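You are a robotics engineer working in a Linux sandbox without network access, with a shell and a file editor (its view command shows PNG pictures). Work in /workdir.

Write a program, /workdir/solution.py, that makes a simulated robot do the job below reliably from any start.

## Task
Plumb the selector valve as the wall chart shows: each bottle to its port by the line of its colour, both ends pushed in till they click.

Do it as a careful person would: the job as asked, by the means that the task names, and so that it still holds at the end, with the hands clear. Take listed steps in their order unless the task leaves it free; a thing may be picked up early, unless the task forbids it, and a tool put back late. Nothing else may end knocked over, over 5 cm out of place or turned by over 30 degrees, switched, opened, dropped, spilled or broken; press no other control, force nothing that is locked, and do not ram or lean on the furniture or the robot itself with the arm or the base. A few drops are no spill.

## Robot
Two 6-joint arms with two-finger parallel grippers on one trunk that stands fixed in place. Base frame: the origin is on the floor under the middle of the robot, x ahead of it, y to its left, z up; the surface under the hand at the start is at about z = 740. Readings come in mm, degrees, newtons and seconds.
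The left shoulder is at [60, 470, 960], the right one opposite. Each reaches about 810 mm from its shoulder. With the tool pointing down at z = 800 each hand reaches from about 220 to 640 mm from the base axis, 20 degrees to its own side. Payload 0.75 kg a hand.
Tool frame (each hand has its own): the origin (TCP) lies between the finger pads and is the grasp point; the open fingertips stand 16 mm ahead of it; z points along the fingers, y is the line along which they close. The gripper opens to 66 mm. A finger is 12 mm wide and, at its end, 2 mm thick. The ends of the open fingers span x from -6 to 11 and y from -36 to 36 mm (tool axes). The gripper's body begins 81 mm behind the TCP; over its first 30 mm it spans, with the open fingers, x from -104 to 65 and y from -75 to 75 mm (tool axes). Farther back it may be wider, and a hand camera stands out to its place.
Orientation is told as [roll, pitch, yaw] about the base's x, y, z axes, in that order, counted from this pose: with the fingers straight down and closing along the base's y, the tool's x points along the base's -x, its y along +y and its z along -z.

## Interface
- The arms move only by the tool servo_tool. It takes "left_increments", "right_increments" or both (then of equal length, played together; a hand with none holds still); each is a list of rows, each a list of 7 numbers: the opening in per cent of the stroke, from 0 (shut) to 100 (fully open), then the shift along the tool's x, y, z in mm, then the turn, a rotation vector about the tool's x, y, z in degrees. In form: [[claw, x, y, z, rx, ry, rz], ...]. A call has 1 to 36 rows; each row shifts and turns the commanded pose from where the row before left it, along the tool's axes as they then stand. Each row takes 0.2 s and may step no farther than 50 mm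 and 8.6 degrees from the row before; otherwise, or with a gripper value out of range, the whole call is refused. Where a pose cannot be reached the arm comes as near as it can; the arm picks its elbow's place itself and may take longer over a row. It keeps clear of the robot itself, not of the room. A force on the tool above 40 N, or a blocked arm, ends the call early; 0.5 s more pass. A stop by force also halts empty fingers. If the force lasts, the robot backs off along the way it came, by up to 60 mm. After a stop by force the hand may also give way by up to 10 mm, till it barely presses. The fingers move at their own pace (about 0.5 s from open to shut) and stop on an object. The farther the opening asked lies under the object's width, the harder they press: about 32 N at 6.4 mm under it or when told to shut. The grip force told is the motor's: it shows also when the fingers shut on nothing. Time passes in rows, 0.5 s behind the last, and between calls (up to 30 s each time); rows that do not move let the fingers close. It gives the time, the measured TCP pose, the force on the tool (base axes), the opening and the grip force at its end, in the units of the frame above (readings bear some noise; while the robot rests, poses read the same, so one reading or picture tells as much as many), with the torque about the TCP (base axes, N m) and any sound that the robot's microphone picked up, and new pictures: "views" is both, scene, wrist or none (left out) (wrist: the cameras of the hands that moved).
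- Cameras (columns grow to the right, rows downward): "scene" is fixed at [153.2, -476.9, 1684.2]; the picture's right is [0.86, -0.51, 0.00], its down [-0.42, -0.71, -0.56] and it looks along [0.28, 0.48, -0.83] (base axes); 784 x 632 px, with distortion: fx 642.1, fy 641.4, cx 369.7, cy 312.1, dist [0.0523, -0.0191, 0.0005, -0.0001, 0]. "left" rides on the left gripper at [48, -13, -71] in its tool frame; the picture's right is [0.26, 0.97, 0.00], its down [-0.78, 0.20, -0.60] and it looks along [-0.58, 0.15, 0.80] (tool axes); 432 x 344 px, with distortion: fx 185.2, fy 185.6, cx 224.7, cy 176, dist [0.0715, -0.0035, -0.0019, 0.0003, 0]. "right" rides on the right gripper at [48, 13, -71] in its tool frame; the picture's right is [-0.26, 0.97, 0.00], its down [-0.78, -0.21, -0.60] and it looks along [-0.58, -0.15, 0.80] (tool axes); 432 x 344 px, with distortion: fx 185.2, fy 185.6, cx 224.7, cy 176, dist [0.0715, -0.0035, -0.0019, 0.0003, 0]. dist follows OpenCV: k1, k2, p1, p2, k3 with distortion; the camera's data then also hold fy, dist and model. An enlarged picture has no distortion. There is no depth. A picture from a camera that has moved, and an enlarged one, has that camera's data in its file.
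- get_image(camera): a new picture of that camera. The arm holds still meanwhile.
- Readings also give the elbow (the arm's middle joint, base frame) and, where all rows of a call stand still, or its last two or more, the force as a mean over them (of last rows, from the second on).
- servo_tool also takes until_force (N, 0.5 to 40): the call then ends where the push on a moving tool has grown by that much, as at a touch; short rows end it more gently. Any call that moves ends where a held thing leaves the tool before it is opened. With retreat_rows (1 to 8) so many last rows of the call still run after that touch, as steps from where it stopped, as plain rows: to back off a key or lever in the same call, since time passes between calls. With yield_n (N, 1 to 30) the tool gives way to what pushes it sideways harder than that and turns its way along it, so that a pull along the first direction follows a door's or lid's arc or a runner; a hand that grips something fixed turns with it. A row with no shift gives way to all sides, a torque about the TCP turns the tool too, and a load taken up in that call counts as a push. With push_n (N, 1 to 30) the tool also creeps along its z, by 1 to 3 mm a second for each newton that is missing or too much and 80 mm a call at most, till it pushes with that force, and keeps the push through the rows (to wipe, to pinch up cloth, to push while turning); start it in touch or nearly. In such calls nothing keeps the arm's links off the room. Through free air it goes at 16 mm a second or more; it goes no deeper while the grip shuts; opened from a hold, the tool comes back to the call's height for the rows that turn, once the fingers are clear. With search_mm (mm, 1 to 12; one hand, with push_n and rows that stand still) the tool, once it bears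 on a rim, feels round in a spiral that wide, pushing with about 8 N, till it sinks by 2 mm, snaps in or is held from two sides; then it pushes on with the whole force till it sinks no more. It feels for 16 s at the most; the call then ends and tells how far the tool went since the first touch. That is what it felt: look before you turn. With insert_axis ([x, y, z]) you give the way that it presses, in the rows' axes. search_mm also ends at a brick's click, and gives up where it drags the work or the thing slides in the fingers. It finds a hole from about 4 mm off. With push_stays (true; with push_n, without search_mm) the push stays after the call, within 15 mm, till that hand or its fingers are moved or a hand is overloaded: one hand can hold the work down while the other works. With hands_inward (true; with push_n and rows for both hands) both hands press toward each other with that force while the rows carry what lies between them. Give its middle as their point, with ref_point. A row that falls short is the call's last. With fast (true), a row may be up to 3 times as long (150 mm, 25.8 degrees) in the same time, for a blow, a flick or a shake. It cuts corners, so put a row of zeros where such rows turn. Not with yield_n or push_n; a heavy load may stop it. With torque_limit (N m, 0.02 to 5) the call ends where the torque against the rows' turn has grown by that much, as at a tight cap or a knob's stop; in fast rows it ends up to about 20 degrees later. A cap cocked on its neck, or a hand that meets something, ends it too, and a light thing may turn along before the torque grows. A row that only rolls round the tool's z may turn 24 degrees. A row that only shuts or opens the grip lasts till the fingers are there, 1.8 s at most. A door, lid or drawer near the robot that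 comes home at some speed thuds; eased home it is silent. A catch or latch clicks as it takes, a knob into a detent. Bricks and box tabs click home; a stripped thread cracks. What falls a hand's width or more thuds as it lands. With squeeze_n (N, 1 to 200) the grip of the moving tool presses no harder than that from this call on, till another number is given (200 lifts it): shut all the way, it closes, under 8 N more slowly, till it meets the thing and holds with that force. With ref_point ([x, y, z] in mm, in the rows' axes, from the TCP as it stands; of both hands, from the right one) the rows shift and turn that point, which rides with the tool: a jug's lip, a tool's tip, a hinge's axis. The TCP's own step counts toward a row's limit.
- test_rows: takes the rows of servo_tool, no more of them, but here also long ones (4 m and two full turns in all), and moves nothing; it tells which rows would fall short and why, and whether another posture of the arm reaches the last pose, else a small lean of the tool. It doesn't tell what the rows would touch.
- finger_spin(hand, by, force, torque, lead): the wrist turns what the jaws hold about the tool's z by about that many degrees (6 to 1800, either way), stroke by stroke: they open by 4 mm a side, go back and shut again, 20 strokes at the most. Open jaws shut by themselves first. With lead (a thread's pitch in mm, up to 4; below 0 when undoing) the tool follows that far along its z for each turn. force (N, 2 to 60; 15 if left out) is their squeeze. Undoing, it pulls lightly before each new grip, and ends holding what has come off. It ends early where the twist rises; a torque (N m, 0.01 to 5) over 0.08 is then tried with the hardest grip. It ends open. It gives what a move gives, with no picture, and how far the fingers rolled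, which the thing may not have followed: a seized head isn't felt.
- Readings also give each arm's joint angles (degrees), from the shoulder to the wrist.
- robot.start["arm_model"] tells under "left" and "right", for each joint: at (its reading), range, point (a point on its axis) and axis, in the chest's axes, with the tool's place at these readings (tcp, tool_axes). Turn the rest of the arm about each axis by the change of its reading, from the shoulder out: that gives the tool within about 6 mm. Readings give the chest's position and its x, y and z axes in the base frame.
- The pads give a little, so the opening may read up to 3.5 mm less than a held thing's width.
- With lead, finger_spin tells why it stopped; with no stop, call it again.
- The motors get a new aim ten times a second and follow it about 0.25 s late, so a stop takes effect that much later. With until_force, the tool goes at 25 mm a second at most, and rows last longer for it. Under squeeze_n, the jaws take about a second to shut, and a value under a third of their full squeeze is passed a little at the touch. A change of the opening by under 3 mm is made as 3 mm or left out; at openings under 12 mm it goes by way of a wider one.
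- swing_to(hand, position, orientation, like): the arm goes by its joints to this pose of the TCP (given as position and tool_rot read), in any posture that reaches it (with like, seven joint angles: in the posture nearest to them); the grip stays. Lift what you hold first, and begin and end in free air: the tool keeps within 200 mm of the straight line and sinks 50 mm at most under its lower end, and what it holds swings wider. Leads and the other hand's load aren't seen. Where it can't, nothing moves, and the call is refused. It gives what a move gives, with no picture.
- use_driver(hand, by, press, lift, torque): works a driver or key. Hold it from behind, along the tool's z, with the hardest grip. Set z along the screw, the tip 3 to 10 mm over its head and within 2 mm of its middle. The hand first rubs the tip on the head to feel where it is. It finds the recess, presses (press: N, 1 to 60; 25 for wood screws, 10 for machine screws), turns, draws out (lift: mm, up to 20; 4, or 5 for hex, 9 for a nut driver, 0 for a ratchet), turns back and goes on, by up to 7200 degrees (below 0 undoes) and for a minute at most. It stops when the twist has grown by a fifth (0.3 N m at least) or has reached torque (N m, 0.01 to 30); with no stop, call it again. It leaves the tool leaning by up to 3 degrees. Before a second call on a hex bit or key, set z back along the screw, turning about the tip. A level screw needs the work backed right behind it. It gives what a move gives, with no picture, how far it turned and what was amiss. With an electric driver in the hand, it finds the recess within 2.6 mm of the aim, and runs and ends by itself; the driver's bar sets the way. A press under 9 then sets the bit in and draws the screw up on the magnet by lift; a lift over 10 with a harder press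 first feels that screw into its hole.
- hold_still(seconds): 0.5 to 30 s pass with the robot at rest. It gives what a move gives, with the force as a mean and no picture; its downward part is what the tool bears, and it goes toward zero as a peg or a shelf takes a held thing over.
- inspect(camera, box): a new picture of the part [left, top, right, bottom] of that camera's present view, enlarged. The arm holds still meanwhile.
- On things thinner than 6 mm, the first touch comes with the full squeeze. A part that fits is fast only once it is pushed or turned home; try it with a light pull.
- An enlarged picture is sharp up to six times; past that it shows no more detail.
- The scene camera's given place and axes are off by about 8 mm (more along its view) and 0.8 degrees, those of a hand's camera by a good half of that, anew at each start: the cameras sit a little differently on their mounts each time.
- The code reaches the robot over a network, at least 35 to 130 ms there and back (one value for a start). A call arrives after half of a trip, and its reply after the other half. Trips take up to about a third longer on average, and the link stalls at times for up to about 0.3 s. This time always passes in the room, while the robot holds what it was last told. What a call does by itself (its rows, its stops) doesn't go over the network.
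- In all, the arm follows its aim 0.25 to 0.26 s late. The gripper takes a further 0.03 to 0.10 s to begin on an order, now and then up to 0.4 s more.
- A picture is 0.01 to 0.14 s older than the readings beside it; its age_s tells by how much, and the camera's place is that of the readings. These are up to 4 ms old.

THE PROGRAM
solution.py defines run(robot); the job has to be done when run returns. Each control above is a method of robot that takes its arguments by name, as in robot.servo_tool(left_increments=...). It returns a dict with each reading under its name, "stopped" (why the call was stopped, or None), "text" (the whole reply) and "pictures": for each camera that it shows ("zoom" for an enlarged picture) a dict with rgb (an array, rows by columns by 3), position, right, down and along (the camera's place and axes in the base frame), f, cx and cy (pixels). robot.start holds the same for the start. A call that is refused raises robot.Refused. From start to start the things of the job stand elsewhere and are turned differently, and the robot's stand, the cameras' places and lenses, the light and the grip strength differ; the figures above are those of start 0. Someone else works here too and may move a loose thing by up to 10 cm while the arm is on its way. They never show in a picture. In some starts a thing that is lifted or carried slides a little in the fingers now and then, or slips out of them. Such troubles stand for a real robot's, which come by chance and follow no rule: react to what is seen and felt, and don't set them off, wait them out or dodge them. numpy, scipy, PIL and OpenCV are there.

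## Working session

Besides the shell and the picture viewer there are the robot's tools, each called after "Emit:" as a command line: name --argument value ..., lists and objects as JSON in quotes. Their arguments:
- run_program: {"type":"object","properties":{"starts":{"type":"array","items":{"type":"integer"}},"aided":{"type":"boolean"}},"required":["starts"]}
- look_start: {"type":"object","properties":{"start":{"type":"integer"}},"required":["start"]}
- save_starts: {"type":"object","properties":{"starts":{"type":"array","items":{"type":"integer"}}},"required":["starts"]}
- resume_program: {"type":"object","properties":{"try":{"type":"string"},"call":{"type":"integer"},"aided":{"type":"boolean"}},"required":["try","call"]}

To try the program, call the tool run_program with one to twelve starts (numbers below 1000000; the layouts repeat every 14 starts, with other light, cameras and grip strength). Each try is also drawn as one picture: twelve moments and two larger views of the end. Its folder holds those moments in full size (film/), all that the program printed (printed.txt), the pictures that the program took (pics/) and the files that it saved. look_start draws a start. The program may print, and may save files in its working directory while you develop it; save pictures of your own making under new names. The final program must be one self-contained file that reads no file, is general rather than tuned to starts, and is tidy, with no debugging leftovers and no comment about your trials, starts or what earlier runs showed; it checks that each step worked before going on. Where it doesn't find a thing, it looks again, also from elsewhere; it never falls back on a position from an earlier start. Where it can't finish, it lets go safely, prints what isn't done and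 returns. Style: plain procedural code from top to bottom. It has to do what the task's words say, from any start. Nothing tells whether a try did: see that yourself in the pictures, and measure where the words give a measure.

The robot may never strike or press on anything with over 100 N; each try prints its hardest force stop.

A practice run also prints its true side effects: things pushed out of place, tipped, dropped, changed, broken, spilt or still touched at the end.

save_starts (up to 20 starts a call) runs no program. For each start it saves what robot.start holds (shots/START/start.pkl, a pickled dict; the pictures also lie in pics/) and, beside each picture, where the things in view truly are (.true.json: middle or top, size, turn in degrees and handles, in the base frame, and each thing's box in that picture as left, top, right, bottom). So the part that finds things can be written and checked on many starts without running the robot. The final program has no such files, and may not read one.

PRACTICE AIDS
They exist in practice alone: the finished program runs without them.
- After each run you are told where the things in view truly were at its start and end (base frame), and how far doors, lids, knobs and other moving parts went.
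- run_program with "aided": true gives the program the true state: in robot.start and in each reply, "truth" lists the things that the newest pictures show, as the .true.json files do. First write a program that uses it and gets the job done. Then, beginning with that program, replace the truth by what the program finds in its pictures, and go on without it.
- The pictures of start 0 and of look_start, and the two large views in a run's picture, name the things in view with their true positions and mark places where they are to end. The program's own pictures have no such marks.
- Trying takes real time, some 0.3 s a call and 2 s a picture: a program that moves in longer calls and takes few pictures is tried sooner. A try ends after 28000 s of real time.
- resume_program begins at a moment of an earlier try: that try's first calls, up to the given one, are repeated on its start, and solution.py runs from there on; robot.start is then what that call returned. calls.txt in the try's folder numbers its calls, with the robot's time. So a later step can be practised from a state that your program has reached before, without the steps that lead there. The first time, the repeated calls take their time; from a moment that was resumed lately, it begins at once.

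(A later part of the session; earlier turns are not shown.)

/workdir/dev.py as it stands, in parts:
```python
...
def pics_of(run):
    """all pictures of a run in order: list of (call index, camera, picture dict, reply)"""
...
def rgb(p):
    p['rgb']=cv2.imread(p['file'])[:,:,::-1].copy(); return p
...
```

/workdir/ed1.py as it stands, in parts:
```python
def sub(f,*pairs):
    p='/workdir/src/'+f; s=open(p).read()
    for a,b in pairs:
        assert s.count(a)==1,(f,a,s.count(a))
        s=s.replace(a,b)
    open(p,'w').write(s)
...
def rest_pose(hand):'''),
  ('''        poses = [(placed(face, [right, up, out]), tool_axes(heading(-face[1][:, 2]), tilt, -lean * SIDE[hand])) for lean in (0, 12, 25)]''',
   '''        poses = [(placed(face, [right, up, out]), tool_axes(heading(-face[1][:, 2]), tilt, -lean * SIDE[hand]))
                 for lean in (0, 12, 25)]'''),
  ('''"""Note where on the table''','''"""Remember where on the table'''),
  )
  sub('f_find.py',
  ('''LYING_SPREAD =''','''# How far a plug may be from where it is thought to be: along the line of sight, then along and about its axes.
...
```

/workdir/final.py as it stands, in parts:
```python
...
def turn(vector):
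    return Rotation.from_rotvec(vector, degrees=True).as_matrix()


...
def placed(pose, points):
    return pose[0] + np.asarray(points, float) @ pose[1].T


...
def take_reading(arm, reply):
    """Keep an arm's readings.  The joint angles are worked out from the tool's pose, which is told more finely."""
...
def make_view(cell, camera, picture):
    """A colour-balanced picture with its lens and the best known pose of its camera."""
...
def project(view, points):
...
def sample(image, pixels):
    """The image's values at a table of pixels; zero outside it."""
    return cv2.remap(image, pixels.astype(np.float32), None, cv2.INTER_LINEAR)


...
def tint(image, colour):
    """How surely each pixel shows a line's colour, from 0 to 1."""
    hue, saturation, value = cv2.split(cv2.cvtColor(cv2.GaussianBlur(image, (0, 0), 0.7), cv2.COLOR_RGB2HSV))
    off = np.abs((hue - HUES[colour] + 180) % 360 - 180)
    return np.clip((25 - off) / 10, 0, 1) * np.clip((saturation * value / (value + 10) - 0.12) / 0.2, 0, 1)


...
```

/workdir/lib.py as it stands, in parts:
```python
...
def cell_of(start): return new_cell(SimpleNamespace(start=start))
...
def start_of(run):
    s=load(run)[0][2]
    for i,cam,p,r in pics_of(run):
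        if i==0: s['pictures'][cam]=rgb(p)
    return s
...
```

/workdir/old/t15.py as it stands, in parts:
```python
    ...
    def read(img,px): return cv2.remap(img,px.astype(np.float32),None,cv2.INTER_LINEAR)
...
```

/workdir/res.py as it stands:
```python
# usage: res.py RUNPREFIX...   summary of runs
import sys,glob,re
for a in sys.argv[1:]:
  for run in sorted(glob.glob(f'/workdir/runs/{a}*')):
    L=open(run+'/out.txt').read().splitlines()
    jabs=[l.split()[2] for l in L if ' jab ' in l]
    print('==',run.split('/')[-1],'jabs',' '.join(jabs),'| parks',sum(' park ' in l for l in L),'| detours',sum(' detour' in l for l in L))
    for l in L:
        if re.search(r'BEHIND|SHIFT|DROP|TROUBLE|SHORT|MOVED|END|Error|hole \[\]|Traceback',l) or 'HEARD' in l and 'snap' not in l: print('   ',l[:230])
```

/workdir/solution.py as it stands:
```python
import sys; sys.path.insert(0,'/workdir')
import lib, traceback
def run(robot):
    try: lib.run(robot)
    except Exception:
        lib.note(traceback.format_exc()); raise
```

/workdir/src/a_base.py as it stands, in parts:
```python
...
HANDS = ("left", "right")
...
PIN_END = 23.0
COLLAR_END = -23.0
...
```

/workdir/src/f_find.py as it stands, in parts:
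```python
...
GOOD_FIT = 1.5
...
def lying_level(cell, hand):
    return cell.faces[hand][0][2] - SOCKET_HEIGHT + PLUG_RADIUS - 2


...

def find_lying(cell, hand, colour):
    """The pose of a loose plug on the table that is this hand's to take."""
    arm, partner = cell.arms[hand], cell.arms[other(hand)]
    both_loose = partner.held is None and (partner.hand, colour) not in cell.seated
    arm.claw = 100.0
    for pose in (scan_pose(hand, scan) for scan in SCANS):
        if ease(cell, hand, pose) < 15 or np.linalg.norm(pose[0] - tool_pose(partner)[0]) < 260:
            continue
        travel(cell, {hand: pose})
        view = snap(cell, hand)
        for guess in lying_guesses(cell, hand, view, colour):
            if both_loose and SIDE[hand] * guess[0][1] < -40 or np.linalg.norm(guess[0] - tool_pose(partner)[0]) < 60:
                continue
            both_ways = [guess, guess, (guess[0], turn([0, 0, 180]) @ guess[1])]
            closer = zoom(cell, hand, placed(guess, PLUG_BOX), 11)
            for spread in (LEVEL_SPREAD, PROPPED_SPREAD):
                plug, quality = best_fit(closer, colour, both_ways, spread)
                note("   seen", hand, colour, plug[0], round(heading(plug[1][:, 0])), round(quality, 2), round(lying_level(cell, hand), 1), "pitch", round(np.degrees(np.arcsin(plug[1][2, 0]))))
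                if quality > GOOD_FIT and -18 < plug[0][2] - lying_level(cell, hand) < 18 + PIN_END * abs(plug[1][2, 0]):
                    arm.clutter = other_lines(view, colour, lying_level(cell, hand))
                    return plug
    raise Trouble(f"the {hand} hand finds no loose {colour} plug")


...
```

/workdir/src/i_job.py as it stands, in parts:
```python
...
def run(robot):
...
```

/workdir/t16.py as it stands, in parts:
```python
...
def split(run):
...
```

Emit:
run_program --starts '[4009,4010,264,224,219,275,244,253,279,2012]'

```text
start 4009: the program ran to its end; ended at 646 s after 517 calls; force stops 0; side effects: none; picture: runs/058_start4009/film.png
truly, at the start (base frame, mm): green line middle [273.0, 28.0, 743.0]; green connector middle [269.0, 269.0, 747.0], turned -3.0 degrees; green connector middle [277.0, -213.0, 747.0], turned -10.0 degrees; red line middle [298.0, -41.0, 743.0]; red connector middle [261.0, 197.0, 747.0], turned 5.0 degrees; red connector middle [332.0, -280.0, 747.0], turned 7.0 degrees; purple line middle [371.0, 36.0, 743.0]; purple connector middle [365.0, 277.0, 747.0], turned -6.0 degrees; purple connector middle [377.0, -204.0, 747.0], turned -3.0 degrees; yellow line middle [409.0, -27.0, 743.0]; yellow connector middle [414.0, 214.0, 747.0], turned -3.0 degrees; yellow connector middle [406.0, -267.0, 747.0], turned -1.0 degrees; blue line middle [426.0, 37.0, 743.0]; blue connector middle [428.0, 278.0, 747.0], turned -5.0 degrees; blue connector middle [420.0, -204.0, 747.0], turned -6.0 degrees; selector valve middle [561.0, -166.0, 797.0], turned -97.0 degrees
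truly, at the end (base frame, mm): green line middle [442.0, -19.0, 764.0]; green connector middle [573.0, 122.0, 779.0], turned 20.0 degrees; green connector middle [493.0, -201.0, 780.0], turned -93.0 degrees; red line middle [457.0, 69.0, 763.0]; red connector middle [583.0, 221.0, 780.0], turned -92.0 degrees; red connector middle [502.0, -115.0, 780.0], turned -174.0 degrees; purple line middle [417.0, -37.0, 757.0]; purple connector middle [564.0, 22.0, 780.0], turned -96.0 degrees; purple connector middle [498.0, -158.0, 780.0], turned 146.0 degrees; yellow line middle [435.0, 68.0, 755.0]; yellow connector middle [578.0, 171.0, 780.0], turned -55.0 degrees; yellow connector middle [508.0, -73.0, 780.0], turned -149.0 degrees; blue line middle [435.0, -69.0, 757.0]; blue connector middle [568.0, 72.0, 779.0], turned -86.0 degrees; blue connector middle [487.0, -243.0, 780.0], turned -176.0 degrees; selector valve middle [562.0, -166.0, 797.0], turned -97.0 degrees
all five lines are plugged in at both ends

start 4010: the program ran to its end; ended at 564 s after 449 calls; force stops 0; side effects: none; picture: runs/058_start4010/film.png
truly, at the start (base frame, mm): green line middle [255.0, -26.0, 743.0]; green connector middle [258.0, 214.0, 747.0], turned -10.0 degrees; green connector middle [258.0, -266.0, 747.0], turned -4.0 degrees; red line middle [307.0, -99.0, 743.0]; red connector middle [324.0, 138.0, 747.0], turned -20.0 degrees; red connector middle [333.0, -337.0, 747.0], turned 4.0 degrees; purple line middle [370.0, -65.0, 743.0]; purple connector middle [363.0, 176.0, 747.0], turned -6.0 degrees; purple connector middle [377.0, -306.0, 747.0], turned -3.0 degrees; yellow line middle [409.0, -60.0, 743.0]; yellow connector middle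 [409.0, 181.0, 747.0], turned -9.0 degrees; yellow connector middle [409.0, -301.0, 747.0], turned -8.0 degrees; blue line middle [456.0, -102.0, 743.0]; blue connector middle [459.0, 138.0, 747.0], turned -6.0 degrees; blue connector middle [453.0, -343.0, 747.0], turned -8.0 degrees; selector valve middle [567.0, -216.0, 797.0], turned -81.0 degrees
truly, at the end (base frame, mm): green line middle [424.0, -98.0, 766.0]; green connector middle [506.0, 74.0, 779.0], turned 47.0 degrees; green connector middle [512.0, -269.0, 780.0], turned 97.0 degrees; red line middle [424.0, -6.0, 767.0]; red connector middle [510.0, 174.0, 780.0], turned -69.0 degrees; red connector middle [497.0, -184.0, 780.0], turned -112.0 degrees; purple line middle [388.0, -128.0, 755.0]; purple connector middle [501.0, -25.0, 780.0], turned -91.0 degrees; purple connector middle [505.0, -227.0, 780.0], turned 103.0 degrees; yellow line middle [393.0, -8.0, 755.0]; yellow connector middle [508.0, 124.0, 780.0], turned -4.0 degrees; yellow connector middle [490.0, -142.0, 780.0], turned -166.0 degrees; blue line middle [424.0, -149.0, 756.0]; blue connector middle [503.0, 24.0, 779.0], turned -80.0 degrees; blue connector middle [519.0, -311.0, 780.0], turned 100.0 degrees; selector valve middle [568.0, -216.0, 797.0], turned -81.0 degrees
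all five lines are plugged in at both ends

start 264: the program ran to its end; ended at 633 s after 488 calls; force stops 0; side effects: none; picture: runs/058_start264/film.png
truly, at the start (base frame, mm): green line middle [270.0, 68.0, 743.0]; green connector middle [249.0, 308.0, 747.0], turned 1.0 degrees; green connector middle [291.0, -171.0, 747.0], turned -3.0 degrees; red line middle [326.0, 54.0, 743.0]; red connector middle [313.0, 295.0, 747.0], turned -10.0 degrees; red connector middle [339.0, -186.0, 747.0], turned -2.0 degrees; purple line middle [367.0, 107.0, 743.0]; purple connector middle [354.0, 347.0, 747.0], turned -4.0 degrees; purple connector middle [379.0, -134.0, 747.0], turned -2.0 degrees; yellow line middle [407.0, 73.0, 743.0]; yellow connector middle [405.0, 314.0, 747.0], turned -6.0 degrees; yellow connector middle [409.0, -168.0, 747.0], turned -6.0 degrees; blue line middle [454.0, 138.0, 743.0]; blue connector middle [475.0, 377.0, 747.0], turned -11.0 degrees; blue connector middle [432.0, -102.0, 747.0], turned -12.0 degrees; selector valve middle [573.0, -75.0, 797.0], turned -90.0 degrees
truly, at the end (base frame, mm): green line middle [426.0, 49.0, 762.0]; green connector middle [524.0, 221.0, 779.0], turned 50.0 degrees; red line middle [420.0, 136.0, 762.0]; red connector middle [502.0, 318.0, 779.0], turned 10.0 degrees; red connector middle [510.0, -35.0, 779.0], turned -108.0 degrees; purple line middle [412.0, 28.0, 756.0]; purple connector middle [547.0, 123.0, 780.0], turned -67.0 degrees; purple connector middle [511.0, -78.0, 779.0], turned -163.0 degrees; yellow line middle [401.0, 134.0, 755.0]; yellow connector middle [514.0, 270.0, 780.0], turned 44.0 degrees; yellow connector middle [508.0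, 8.0, 780.0], turned -92.0 degrees; blue line middle [432.0, 0.0, 756.0]; blue connector middle [535.0, 172.0, 779.0], turned 25.0 degrees; blue connector middle [514.0, -163.0, 780.0], turned -112.0 degrees; bottle station middle [587.0, 235.0, 826.0], turned -77.0 degrees; rotor plate middle [435.0, -515.0, 744.0], turned -90.0 degrees
all five lines are plugged in at both ends

start 224: the program ran to its end; ended at 579 s after 473 calls; force stops 0; side effects: none; picture: runs/058_start224/film.png
truly, at the start (base frame, mm): green line middle [237.0, 9.0, 743.0]; green connector middle [227.0, 250.0, 747.0], turned -2.0 degrees; green connector middle [247.0, -232.0, 747.0], turned -6.0 degrees; red line middle [272.0, -30.0, 743.0]; red connector middle [261.0, 210.0, 747.0], turned -10.0 degrees; red connector middle [283.0, -271.0, 747.0], turned -3.0 degrees; purple line middle [327.0, -22.0, 743.0]; purple connector middle [325.0, 219.0, 747.0], turned -7.0 degrees; purple connector middle [328.0, -263.0, 747.0], turned -4.0 degrees; yellow line middle [358.0, -55.0, 743.0]; yellow connector middle [356.0, 186.0, 747.0], turned -7.0 degrees; yellow connector middle [359.0, -295.0, 747.0], turned -6.0 degrees; blue line middle [395.0, -23.0, 743.0]; blue connector middle [392.0, 218.0, 747.0], turned -5.0 degrees; blue connector middle [397.0, -263.0, 747.0], turned -6.0 degrees; bottle station middle [538.0, 138.0, 826.0], turned -62.0 degrees
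truly, at the end (base frame, mm): green line middle [414.0, -73.0, 763.0]; green connector middle [481.0, 107.0, 780.0], turned 69.0 degrees; green connector middle [542.0, -212.0, 780.0], turned 139.0 degrees; red line middle [392.0, 8.0, 762.0]; red connector middle [435.0, 195.0, 780.0], turned 88.0 degrees; red connector middle [531.0, -127.0, 780.0], turned -46.0 degrees; purple line middle [416.0, -99.0, 758.0]; purple connector middle [529.0, 19.0, 780.0], turned -61.0 degrees; purple connector middle [537.0, -170.0, 780.0], turned -86.0 degrees; yellow line middle [385.0, -3.0, 756.0]; yellow connector middle [458.0, 151.0, 780.0], turned -10.0 degrees; yellow connector middle [525.0, -84.0, 779.0], turned -136.0 degrees; blue line middle [431.0, -119.0, 757.0]; blue connector middle [506.0, 63.0, 780.0], turned -58.0 degrees; blue connector middle [548.0, -255.0, 780.0], turned 103.0 degrees; bottle station middle [539.0, 138.0, 826.0], turned -62.0 degrees
all five lines are plugged in at both ends

start 219: the program ran to its end; ended at 771 s after 605 calls; force stops 0; side effects: none; picture: runs/058_start219/film.png
truly, at the start (base frame, mm): green line middle [221.0, -35.0, 743.0]; green connector middle [200.0, 205.0, 747.0], turned 1.0 degrees; green connector middle [242.0, -275.0, 747.0], turned -3.0 degrees; red line middle [276.0, -46.0, 743.0]; red connector middle [265.0, 194.0, 747.0], turned -10.0 degrees; red connector middle [287.0, -287.0, 747.0], turned -3.0 degrees; purple line middle [311.0, -31.0, 743.0]; purple connector middle [296.0, 209.0, 747.0], turned -4.0 degrees; purple connector middle [326.0, -272.0, 747.0], turned -1.0 degrees; yellow line middle [359.0, -10.0, 743.0]; yellow connector middle [359.0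, 231.0, 747.0], turned -9.0 degrees; yellow connector middle [359.0, -251.0, 747.0], turned -8.0 degrees; blue line middle [422.0, -60.0, 743.0]; blue connector middle [452.0, 179.0, 747.0], turned -13.0 degrees; blue connector middle [392.0, -299.0, 747.0], turned -14.0 degrees; bottle station middle [568.0, 145.0, 826.0], turned -79.0 degrees
truly, at the end (base frame, mm): green line middle [385.0, -19.0, 762.0]; green connector middle [504.0, 133.0, 779.0], turned 29.0 degrees; green connector middle [461.0, -197.0, 779.0], turned 174.0 degrees; red line middle [394.0, 61.0, 763.0]; red connector middle [485.0, 230.0, 780.0], turned 14.0 degrees; red connector middle [489.0, -116.0, 780.0], turned -132.0 degrees; purple line middle [383.0, -39.0, 758.0]; purple connector middle [523.0, 34.0, 780.0], turned -77.0 degrees; purple connector middle [475.0, -157.0, 780.0], turned -175.0 degrees; yellow line middle [387.0, 55.0, 757.0]; yellow connector middle [495.0, 182.0, 780.0], turned 20.0 degrees; yellow connector middle [503.0, -75.0, 780.0], turned -116.0 degrees; blue line middle [382.0, -65.0, 756.0]; blue connector middle [514.0, 83.0, 779.0], turned 13.0 degrees; blue connector middle [447.0, -237.0, 780.0], turned -177.0 degrees; selector valve middle [536.0, -177.0, 797.0], turned -109.0 degrees
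all five lines are plugged in at both ends

start 275: the program ran to its end; ended at 619 s after 499 calls; force stops 0; side effects: none; picture: runs/058_start275/film.png
truly, at the start (base frame, mm): green line middle [221.0, -35.0, 743.0]; green connector middle [200.0, 205.0, 747.0], turned 1.0 degrees; green connector middle [242.0, -275.0, 747.0], turned -3.0 degrees; red line middle [276.0, -46.0, 743.0]; red connector middle [265.0, 194.0, 747.0], turned -10.0 degrees; red connector middle [287.0, -287.0, 747.0], turned -3.0 degrees; purple line middle [311.0, -31.0, 743.0]; purple connector middle [296.0, 209.0, 747.0], turned -4.0 degrees; purple connector middle [326.0, -272.0, 747.0], turned -1.0 degrees; yellow line middle [359.0, -10.0, 743.0]; yellow connector middle [359.0, 231.0, 747.0], turned -9.0 degrees; yellow connector middle [359.0, -251.0, 747.0], turned -8.0 degrees; blue line middle [422.0, -60.0, 743.0]; blue connector middle [452.0, 179.0, 747.0], turned -13.0 degrees; blue connector middle [392.0, -299.0, 747.0], turned -14.0 degrees; selector valve middle [533.0, -176.0, 797.0], turned -110.0 degrees
truly, at the end (base frame, mm): green line middle [383.0, -17.0, 761.0]; green connector middle [504.0, 132.0, 779.0], turned 18.0 degrees; green connector middle [459.0, -195.0, 780.0], turned -149.0 degrees; red line middle [393.0, 63.0, 762.0]; red connector middle [486.0, 230.0, 779.0], turned 35.0 degrees; red connector middle [488.0, -114.0, 780.0], turned -176.0 degrees; purple line middle [382.0, -35.0, 757.0]; purple connector middle [524.0, 34.0, 779.0], turned -72.0 degrees; purple connector middle [473.0, -154.0, 780.0], turned -139.0 degrees; yellow line middle [386.0, 56.0, 756.0]; yellow connector middle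 [495.0, 181.0, 780.0], turned -15.0 degrees; yellow connector middle [502.0, -74.0, 779.0], turned -121.0 degrees; blue line middle [381.0, -64.0, 755.0]; blue connector middle [514.0, 83.0, 779.0], turned 8.0 degrees; blue connector middle [444.0, -235.0, 779.0], turned -174.0 degrees; selector valve middle [534.0, -176.0, 797.0], turned -110.0 degrees
all five lines are plugged in at both ends

start 244: the program ran to its end; ended at 677 s after 508 calls; force stops 0; side effects: none; picture: runs/058_start244/film.png
truly, at the start (base frame, mm): green line middle [255.0, -26.0, 743.0]; green connector middle [258.0, 214.0, 747.0], turned -10.0 degrees; green connector middle [258.0, -266.0, 747.0], turned -4.0 degrees; red line middle [307.0, -99.0, 743.0]; red connector middle [324.0, 138.0, 747.0], turned -20.0 degrees; red connector middle [333.0, -337.0, 747.0], turned 4.0 degrees; purple line middle [370.0, -65.0, 743.0]; purple connector middle [363.0, 176.0, 747.0], turned -6.0 degrees; purple connector middle [377.0, -306.0, 747.0], turned -3.0 degrees; yellow line middle [409.0, -60.0, 743.0]; yellow connector middle [409.0, 181.0, 747.0], turned -9.0 degrees; yellow connector middle [409.0, -301.0, 747.0], turned -8.0 degrees; blue line middle [456.0, -102.0, 743.0]; blue connector middle [459.0, 138.0, 747.0], turned -6.0 degrees; blue connector middle [453.0, -343.0, 747.0], turned -8.0 degrees; bottle station middle [570.0, 72.0, 826.0], turned -92.0 degrees
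truly, at the end (base frame, mm): green line middle [423.0, -96.0, 765.0]; green connector middle [506.0, 74.0, 779.0], turned 69.0 degrees; green connector middle [512.0, -267.0, 780.0], turned 119.0 degrees; red line middle [423.0, -6.0, 766.0]; red connector middle [509.0, 173.0, 780.0], turned 41.0 degrees; red connector middle [498.0, -182.0, 780.0], turned -138.0 degrees; purple line middle [389.0, -127.0, 755.0]; purple connector middle [502.0, -25.0, 779.0], turned -89.0 degrees; purple connector middle [506.0, -225.0, 780.0], turned 177.0 degrees; yellow line middle [394.0, -7.0, 755.0]; yellow connector middle [508.0, 124.0, 780.0], turned -74.0 degrees; yellow connector middle [492.0, -140.0, 780.0], turned 33.0 degrees; blue line middle [423.0, -144.0, 755.0]; blue connector middle [504.0, 24.0, 780.0], turned -83.0 degrees; blue connector middle [517.0, -309.0, 780.0], turned 116.0 degrees; selector valve middle [569.0, -215.0, 797.0], turned -82.0 degrees
the yellow plug is not where it was
all five lines are plugged in at both ends

start 253: the program ran to its end; ended at 608 s after 489 calls; force stops 0; side effects: none; picture: runs/058_start253/film.png
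truly, at the start (base frame, mm): green line middle [223.0, -7.0, 743.0]; green connector middle [222.0, 234.0, 747.0], turned -4.0 degrees; green connector middle [225.0, -248.0, 747.0], turned -8.0 degrees; red line middle [269.0, 35.0, 743.0]; red connector middle [273.0, 276.0, 747.0], turned -13.0 degrees; red connector middle [266.0, -205.0, 747.0], turned -6.0 degrees; purple line middle [305.0, 41.0, 743.0]; purple connector middle [306.0, 281.0, 747.0], turned -7.0 degrees; purple connector middle [305.0, -200.0, 747.0], turned -5.0 degrees; yellow line middle [354.0, -39.0, 743.0]; yellow connector middle [348.0, 201.0, 747.0], turned -5.0 degrees; yellow connector middle [361.0, -280.0, 747.0], turned -5.0 degrees; blue line middle [431.0, -12.0, 743.0]; blue connector middle [446.0, 229.0, 747.0], turned -9.0 degrees; blue connector middle [416.0, -252.0, 747.0], turned -11.0 degrees; bottle station middle [544.0, 148.0, 826.0], turned -81.0 degrees
truly, at the end (base frame, mm): green line middle [399.0, -38.0, 765.0]; green connector middle [481.0, 139.0, 779.0], turned 5.0 degrees; green connector middle [498.0, -195.0, 780.0], turned 107.0 degrees; red line middle [387.0, 52.0, 763.0]; red connector middle [466.0, 237.0, 779.0], turned 10.0 degrees; red connector middle [476.0, -112.0, 780.0], turned -80.0 degrees; purple line middle [375.0, -67.0, 755.0]; purple connector middle [496.0, 40.0, 779.0], turned -69.0 degrees; purple connector middle [486.0, -154.0, 779.0], turned -121.0 degrees; yellow line middle [362.0, 45.0, 755.0]; yellow connector middle [473.0, 188.0, 780.0], turned -16.0 degrees; yellow connector middle [464.0, -71.0, 779.0], turned -149.0 degrees; blue line middle [408.0, -87.0, 756.0]; blue connector middle [489.0, 89.0, 780.0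], turned -67.0 degrees; blue connector middle [509.0, -237.0, 780.0], turned 127.0 degrees; bottle station middle [545.0, 148.0, 826.0], turned -81.0 degrees
all five lines are plugged in at both ends

start 279: the program ran to its end; ended at 592 s after 476 calls; force stops 0; side effects: none; picture: runs/058_start279/film.png
truly, at the start (base frame, mm): green line middle [236.0, 53.0, 743.0]; green connector middle [223.0, 293.0, 747.0], turned -1.0 degrees; green connector middle [248.0, -188.0, 747.0], turned -5.0 degrees; red line middle [284.0, 49.0, 743.0]; red connector middle [285.0, 290.0, 747.0], turned -13.0 degrees; red connector middle [282.0, -192.0, 747.0], turned -6.0 degrees; purple line middle [326.0, 17.0, 743.0]; purple connector middle [328.0, 257.0, 747.0], turned -8.0 degrees; purple connector middle [324.0, -224.0, 747.0], turned -5.0 degrees; yellow line middle [359.0, 40.0, 743.0]; yellow connector middle [359.0, 281.0, 747.0], turned -9.0 degrees; yellow connector middle [359.0, -201.0, 747.0], turned -8.0 degrees; blue line middle [398.0, 42.0, 743.0]; blue connector middle [397.0, 283.0, 747.0], turned -5.0 degrees; blue connector middle [399.0, -199.0, 747.0], turned -7.0 degrees; bottle station middle [492.0, 180.0, 826.0], turned -93.0 degrees
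truly, at the end (base frame, mm): green line middle [346.0, 33.0, 763.0]; green connector middle [428.0, 183.0, 780.0], turned 102.0 degrees; green connector middle [460.0, -134.0, 780.0], turned 99.0 degrees; red line middle [366.0, 120.0, 768.0]; red connector middle [433.0, 283.0, 780.0], turned 86.0 degrees; red connector middle [484.0, -52.0, 780.0], turned -107.0 degrees; purple line middle [330.0, -1.0, 757.0]; purple connector middle [423.0, 83.0, 780.0], turned 26.0 degrees; purple connector middle [472.0, -93.0, 780.0], turned -127.0 degrees; yellow line middle [353.0, 108.0, 759.0]; yellow connector middle [430.0, 233.0, 780.0], turned 8.0 degrees; yellow connector middle [496.0, -11.0, 780.0], turned -107.0 degrees; blue line middle [336.0, -14.0, 756.0]; blue connector middle [424.0, 133.0, 780.0], turned -79.0 degrees; blue connector middle [448.0, -175.0, 779.0], turned -154.0 degrees; bottle station middle [492.0, 180.0, 826.0], turned -93.0 degrees
all five lines are plugged in at both ends

start 2012: the program ran to its end; ended at 689 s after 540 calls; force stops 0; side effects: none; picture: runs/058_start2012/film.png
truly, at the start (base frame, mm): green line middle [222.0, -101.0, 743.0]; green connector middle [220.0, 139.0, 747.0], turned -4.0 degrees; green connector middle [224.0, -342.0, 747.0], turned -8.0 degrees; red line middle [274.0, -87.0, 743.0]; red connector middle [285.0, 153.0, 747.0], turned -15.0 degrees; red connector middle [263.0, -328.0, 747.0], turned -8.0 degrees; purple line middle [329.0, -42.0, 743.0]; purple connector middle [329.0, 199.0, 747.0], turned -7.0 degrees; purple connector middle [330.0, -283.0, 747.0], turned -5.0 degrees; yellow line middle [359.0, -60.0, 743.0]; yellow connector middle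 [359.0, 181.0, 747.0], turned -9.0 degrees; yellow connector middle [359.0, -301.0, 747.0], turned -8.0 degrees; blue line middle [391.0, -107.0, 743.0]; blue connector middle [394.0, 134.0, 747.0], turned -6.0 degrees; blue connector middle [388.0, -347.0, 747.0], turned -8.0 degrees; bottle station middle [568.0, 85.0, 826.0], turned -68.0 degrees
truly, at the end (base frame, mm): green line middle [391.0, -88.0, 762.0]; green connector middle [509.0, 61.0, 780.0], turned -64.0 degrees; green connector middle [479.0, -254.0, 780.0], turned -172.0 degrees; red line middle [390.0, -14.0, 761.0]; red connector middle [470.0, 153.0, 779.0], turned -10.0 degrees; red connector middle [509.0, -174.0, 780.0], turned -163.0 degrees; purple line middle [402.0, -109.0, 758.0]; purple connector middle [546.0, -31.0, 780.0], turned -69.0 degrees; purple connector middle [494.0, -214.0, 780.0], turned -162.0 degrees; yellow line middle [394.0, -26.0, 757.0]; yellow connector middle [490.0, 108.0, 779.0], turned 14.0 degrees; yellow connector middle [524.0, -134.0, 779.0], turned 158.0 degrees; blue line middle [394.0, -132.0, 756.0]; blue connector middle [527.0, 15.0, 779.0], turned -65.0 degrees; blue connector middle [463.0, -294.0, 780.0], turned -175.0 degrees; selector valve middle [554.0, -237.0, 797.0], turned -111.0 degrees
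all five lines are plugged in at both ends
```

```bash
cd /workdir && python res.py 058 && grep -h survey runs/058*/out.txt | cut -c1-90 && grep -n -B14 -A8 "TROUBLE" runs/058_start244/out.txt | cut -c1-170
```

```text
== 058_start2012 jabs 11 11 14 11 18 11 14 11 12.5 11 | parks 2 | detours 0
    125    FACE MOVED [ 516.88 -204.73  786.24]
    490    FACE MOVED [531.77  62.95 776.58]
    540 END []
== 058_start219 jabs 11 14 11 11 14 11 8 14 9.5 12.5 | parks 7 | detours 0
    127    FACE MOVED [ 484.9  -146.82  785.73]
    605 END []
== 058_start224 jabs 16 8 12.5 8 14 6.5 12.5 8 12.5 8 | parks 1 | detours 0
    473 END []
== 058_start244 jabs 14 8 11 11 9.5 9.5 8 6.5 14 8 | parks 1 | detours 0
    144 TROUBLE pick_up the yellow plug is not where it was
    508 END []
== 058_start253 jabs 14 8 11 9.5 12.5 6.5 9.5 8 11 8 | parks 2 | detours 0
    489 END []
== 058_start264 jabs 12.5 12.5 11 9.5 12.5 9.5 8 11 11 9.5 | parks 0 | detours 0
    488 END []
== 058_start275 jabs 11 11 9.5 14 14 11 9.5 12.5 11 11 | parks 2 | detours 0
    499 END []
== 058_start279 jabs 9.5 11 8 12.5 11 11 6.5 12.5 9.5 12.5 | parks 1 | detours 0
    476 END []
== 058_start4009 jabs 9.5 8 8 11 9.5 11 8 8 9.5 9.5 | parks 3 | detours 0
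    517 END []
== 058_start4010 jabs 9.5 9.5 9.5 9.5 12.5 8 8 9.5 9.5 8 | parks 0 | detours 0
    449 END []
22    survey left 6 1.04 5 [-8.68  2.25 11.36]
38    survey right 6 0.84 5 [-1.48  1.73 -3.63]
21    survey left 7 0.89 5 [-7.85  0.19 11.21]
37    survey right 6 0.86 5 [ 1.93 -0.06 -5.71]
19    survey left 6 0.7 5 [-6.07 -1.15  3.03]
37    survey right 7 0.63 5 [-9.13 -2.74 14.44]
21    survey left 7 0.78 5 [ 0.83 -5.35 -2.84]
37    survey right 6 0.92 5 [-0.95  2.51 -1.79]
21    survey left 7 0.96 5 [ 8.9   1.92 -5.83]
37    survey right 6 0.81 5 [ 10.91   0.4  -12.41]
21    survey left 7 0.89 5 [ 11.95  -1.07 -12.66]
37    survey right 6 0.81 5 [ 5.91  0.34 -9.35]
21    survey left 7 1.07 5 [ 1.87  0.51 -3.39]
37    survey right 6 0.89 5 [  2.64   4.97 -12.7 ]
21    survey left 6 0.75 5 [ 1.1  -1.71  0.01]
39    survey right 6 0.81 5 [-8.62  2.67  9.96]
25    survey left 6 0.81 5 [-3.84 -1.38 -3.91]
41    survey right 6 0.82 5 [-7.28  1.43 14.11]
21    survey left 6 0.76 5 [-10.55   1.01  12.6 ]
37    survey right 6 0.84 5 [ 1.97 -2.42  2.62]
64-122    jab 8 [ 0.2   0.6  -8.96]
65-128    face right [(9, array([ 0.49, -0.78, -0.85]), 0.6), (9, array([ 0.5 , -0.8 , -0.88]), 0.7)]
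66-129    standing right blue [-0.98  1.18 -1.01] 1.73
67-131 yellow pick left
68-134    seen left yellow [411.81 182.94 735.14] -91 1.11 755.0 pitch -3
69-134    seen left yellow [412.1  183.3  733.94] -88 1.14 755.0 pitch -10
70-137    seen left yellow [406.5  178.86 754.  ] -89 1.5 755.0 pitch -1
71-137    seen left yellow [408.96 176.9  748.84] -96 1.53 755.0 pitch 11
72-137    style (30, -10, 10) -48.5
73-137    style (5, 0, 180) 30.8
74-139    plug 12 [404.66 183.15 748.73] [ -0.41 -14.07  -0.05] 1.35
75-140    hemmed [0.0, 0.0, 0.0, 0.0]
76-142    plug 0 [404.47 180.04 752.27] [ -2.71 -12.91  -0.31] 1.35
77-144    plug 0 [404.06 181.19 751.59] [ -3.01 -11.72  -0.31] 1.28
78:144 TROUBLE pick_up the yellow plug is not where it was
79-149 yellow pick right
80-152    seen right yellow [ 414.7  -294.58  757.11] -86 1.78 753.7 pitch -1
81-152    style (30, 0, 0) 29.9
82-154    plug 12 [ 410.91 -294.98  753.49] [-0.08  0.84  0.  ] 1.77
83-155    hemmed [0.0, 0.0, 0.0, 0.0]
84-157    plug 0 [ 411.61 -293.79  753.4 ] [-0.35  0.77  0.  ] 1.76
85-160    plug 0 [ 411.81 -293.38  753.09] [ 0.02  0.62 -0.  ] 1.75
86-160    miss [ 0.41  0.45 -0.55]
```

```bash
cd /workdir && cat pk.py | head -20; grep -n "seen left\|plug 12\|plug 0\|held left\|standing left" runs/058_start244/out.txt | cut -c1-110 | head -40; python pk.py 058_start244 4 450 133 134 136 137 139 142 144
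```

```text
# usage: pk.py RUN COLS WIDTH call...   montage of the pictures taken by those calls
import sys,subprocess,glob,os
sys.path.insert(0,'/workdir')
from dev import pics_of
run=glob.glob(f'/workdir/runs/{sys.argv[1]}*')[0]
P={}
for i,cam,p,r in pics_of(run): P.setdefault(i,[]).append(p['file'])
files=[]
for a in sys.argv[4:]:
    lo,hi=(a.split('-')+[a])[:2] if '-' in a else (a,a)
    for i in range(int(lo),int(hi)+1):
        files+=P.get(i,[])
print([os.path.basename(f) for f in files])
if os.path.exists('/workdir/view/m.png'): os.remove('/workdir/view/m.png')
subprocess.run(['python3','/workdir/mont.py',sys.argv[2],sys.argv[3],*files])
8:55    seen left blue [454.53 138.02 753.79] 88 1.59 755.0 pitch 0
10:57    plug 12 [455.12 132.49 756.45] [-0.47  0.57  0.  ] 1.67
12:61    plug 0 [454.93 132.27 756.21] [-1.47  0.71  0.01] 1.66
13:64    plug 0 [454.57 131.27 756.35] [-1.72  1.03  0.02] 1.68
19:70    plug 12 [ 455.6  -338.24  753.8 ] [ 0.76  0.68 -0.  ] 1.79
21:73    plug 0 [ 456.05 -337.92  753.05] [ 0.58  0.06 -0.  ] 1.74
22:75    plug 0 [ 456.2  -337.66  752.78] [ 0.36 -0.07  0.  ] 1.73
25:78    held left [ 3.83 -0.39 14.78] [  -0.91 -150.89   -2.02] 1.73 12.0
31:82    held left [ 3.56 -0.63 14.93] [  -1.86 -150.79   -3.46] 1.63 12.0
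33:85    held left [ 4.35 -0.51 14.41] [  -1.83 -150.5    -3.41] 1.66 12.0
48:105    standing left blue [-0.44  1.27 -1.72] 1.69
68:134    seen left yellow [411.81 182.94 735.14] -91 1.11 755.0 pitch -3
69:134    seen left yellow [412.1  183.3  733.94] -88 1.14 755.0 pitch -10
70:137    seen left yellow [406.5  178.86 754.  ] -89 1.5 755.0 pitch -1
71:137    seen left yellow [408.96 176.9  748.84] -96 1.53 755.0 pitch 11
74:139    plug 12 [404.66 183.15 748.73] [ -0.41 -14.07  -0.05] 1.35
76:142    plug 0 [404.47 180.04 752.27] [ -2.71 -12.91  -0.31] 1.35
77:144    plug 0 [404.06 181.19 751.59] [ -3.01 -11.72  -0.31] 1.28
82:154    plug 12 [ 410.91 -294.98  753.49] [-0.08  0.84  0.  ] 1.77
84:157    plug 0 [ 411.61 -293.79  753.4 ] [-0.35  0.77  0.  ] 1.76
85:160    plug 0 [ 411.81 -293.38  753.09] [ 0.02  0.62 -0.  ] 1.75
89:164    seen left yellow [419.99 188.16 704.04] -97 1.12 755.0 pitch -2
90:164    seen left yellow [420.12 188.01 704.99] -94 1.17 755.0 pitch -4
91:167    seen left yellow [407.29 178.53 751.87] -90 1.51 755.0 pitch 0
94:169    plug 12 [404.67 178.3  754.08] [ 0.3  -0.15  0.  ] 1.49
96:172    plug 0 [404.42 177.86 753.96] [ 1.48  0.54 -0.01] 1.41
97:175    plug 0 [404.16 178.31 754.5 ] [ 1.75  0.99 -0.02] 1.39
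101:189    seen left yellow [381.43 142.31 754.07] 141 1.66 755.0 pitch -1
103:191    plug 12 [383.94 136.98 754.5 ] [-0.42  1.34  0.  ] 1.74
105:196    plug 0 [384.4  136.42 754.23] [ 0.67  2.15 -0.01] 1.72
106:199    plug 0 [384.29 136.32 754.17] [-0.5   1.64  0.01] 1.74
109:202    held left [ 0.22 -0.81 17.28] [   0.49 -150.44    3.89] 1.78 12.2
115:206    held left [ 0.31 -0.14 16.45] [   0.41 -150.79    3.67] 1.73 12.2
117:209    held left [-0.15 -0.1  17.44] [  -0.02 -150.52    4.64] 1.71 12.2
130:227    standing left yellow [-0.05  1.28 -1.52] 1.68
152:258    seen left purple [360.58 175.42 751.83] 91 1.71 755.0 pitch 1
154:260    plug 12 [359.85 170.84 753.59] [-1.43  0.56  0.01] 1.66
156:263    plug 0 [359.69 170.04 753.64] [-2.4   1.29  0.03] 1.54
157:265    plug 0 [359.81 169.8  753.88] [-2.45  0.94  0.02] 1.66
163:271    plug 12 [ 379.34 -300.69  753.39] [-0.27  0.68  0.  ] 1.76
['159_left.png', '160_zoom.png', '162_left.png', '163_zoom.png', '166_zoom.png', '169_zoom.png', '171_zoom.png']
```

View /workdir/view/m.png

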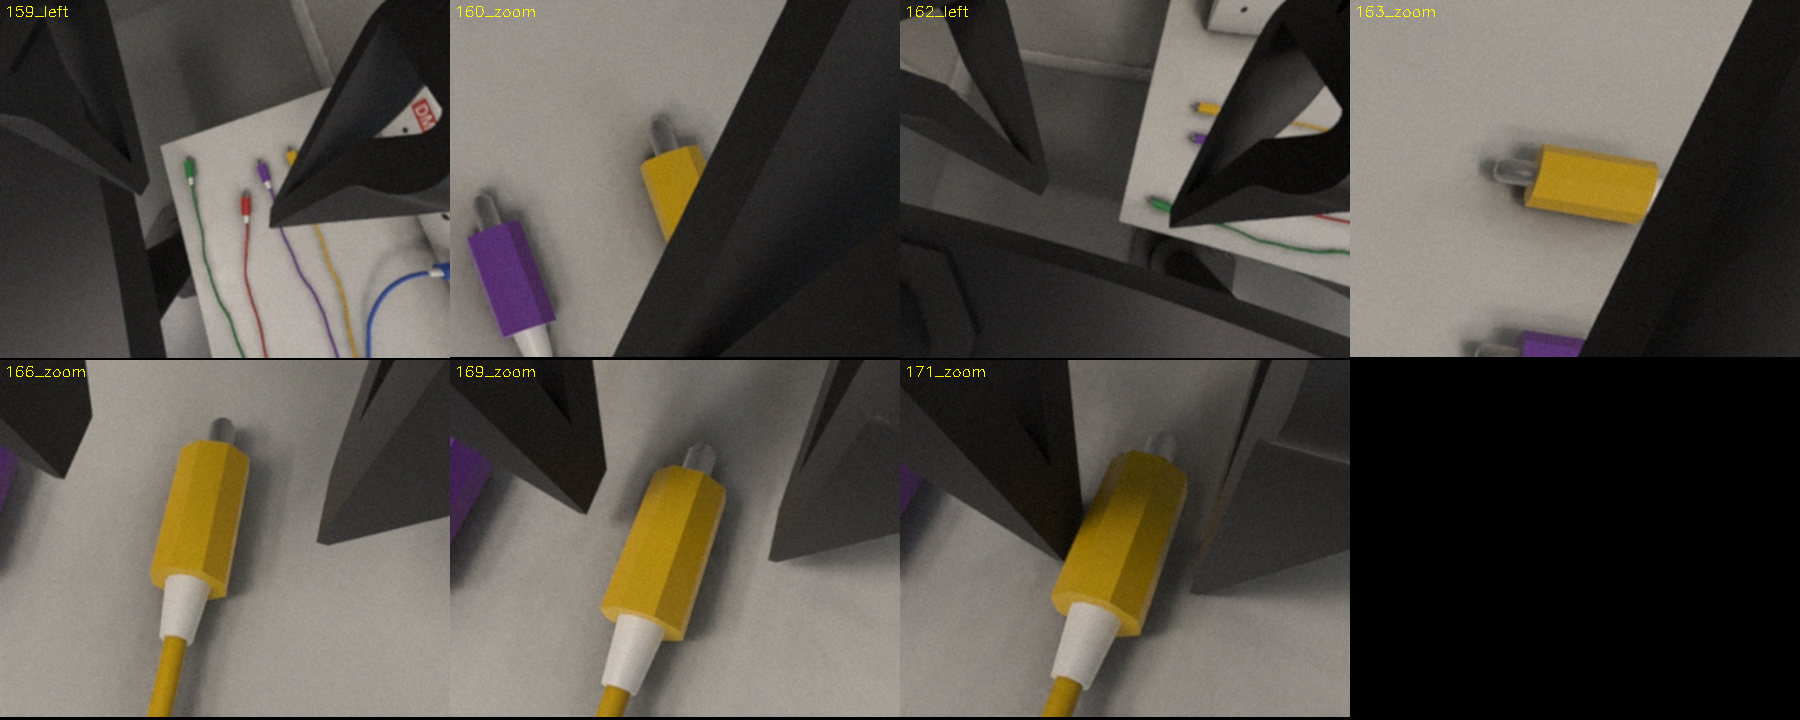

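```bash
cd /workdir && python - <<'E'
from ed1 import sub
sub('f_find.py',
("""def find_lying(cell, hand, colour):""","""def line_shows(view, colour, plug):
    \"\"\"Whether a line is seen to leave a plug's collar, which tells that end from the pin.\"\"\"
    behind = placed(plug, list(product((COLLAR_END - 3, COLLAR_END - 5), (-1.5, 0, 1.5), [0])))
    return sample(tint(view.image, colour), project(view, [behind])).mean() > 0.3


def find_lying(cell, hand, colour):"""),
("""                if quality > GOOD_FIT and -18 < plug[0][2] - lying_level(cell, hand) < 18 + PIN_END * abs(plug[1][2, 0]):
""","""                sure = quality > GOOD_FIT + (0.0 if line_shows(closer, colour, plug) else 0.15)
                if sure and -18 < plug[0][2] - lying_level(cell, hand) < 18 + PIN_END * abs(plug[1][2, 0]):
"""))
E
cat > t23.py <<'E'
from lib import *
import re,ast
from multiprocessing import Pool
def job(run):
    cv2.setNumThreads(1)
    L=open(run+'/out.txt').read(); st=start_of(run); cell=cell_of(st); out=[]
    for h in HANDS:
        m=re.search(rf'\d+ {h} \d+ \[([^\]]*)\]',L); cell.arms[h].errors=np.array(m.group(1).split(),float)
        m=re.findall(rf'survey {h} .*\[([^\]]*)\]',L)[-1]; cell.arms[h].camera_shift=np.array(m.split(),float)
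    P={i:(cam,p,r) for i,cam,p,r in pics_of(run)}
    for m in re.finditer(r'(\d+) +seen (\w+) (\w+) \[([^\]]*)\] (-?\d+) ([\d.]+) [\d.]+ pitch (-?\d+)',L):
        n,h,col,pos,yaw,q,pitch=m.groups()
        if float(q)<1.5: continue
        cam,p,r=P[int(n)]; take_reading(cell.arms[h],r); v=make_view(cell,h,rgb(dict(p)))
        plug=np.array(pos.split(),float),turn([0,0,int(yaw)])@turn([0,-int(pitch),0])
        behind = placed(plug, list(product((COLLAR_END - 3, COLLAR_END - 5), (-1.5, 0, 1.5), [0])))
        out.append((run[-9:],int(n),h,col,int(yaw),float(q),round(float(sample(tint(v.image,col),project(v,[behind])).mean()),2)))
    return out
if __name__=='__main__':
    with Pool(2) as P: R=sum(P.map(job,sorted(glob.glob('runs/058*'))),[])
    print(len(R),np.percentile([r[-1] for r in R],[5,10,25,50]),np.percentile([r[-2] for r in R],[5,10,25,50]))
    for r in R:
        if r[-1]<0.6: print(r)
E
python t23.py
```

```text
121 [0.7  0.82 0.96 1.  ] [1.6  1.65 1.68 1.74]
('_start244', 137, 'left', 'yellow', -89, 1.5, 0.0)
('_start244', 137, 'left', 'yellow', -96, 1.53, 0.0)
('_start244', 167, 'left', 'yellow', -90, 1.51, 0.0)
('start4009', 68, 'right', 'blue', -91, 1.52, 0.0)
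('start4010', 51, 'left', 'blue', 89, 1.53, 0.0)
```

```bash
cd /workdir && python build.py; cp final.py solution.py; grep -nE "note\(|checkpoint|begin\(|open\(|pickle|truth|import " solution.py; python -c "import ast;ast.parse(open('solution.py').read())"; rm -rf runs/042_* runs/048_*
```

```text
unused globals {'run'}
undefined in call {'arguments'}
undefined in worked {'arguments'}
1597 lines; longest 124 ; over 130: 0 ; over 120: 10
9:from itertools import permutations, product
10:from types import SimpleNamespace
12:import cv2
13:import numpy as np
14:from scipy.optimize import least_squares
15:from scipy.spatial.transform import Rotation
```

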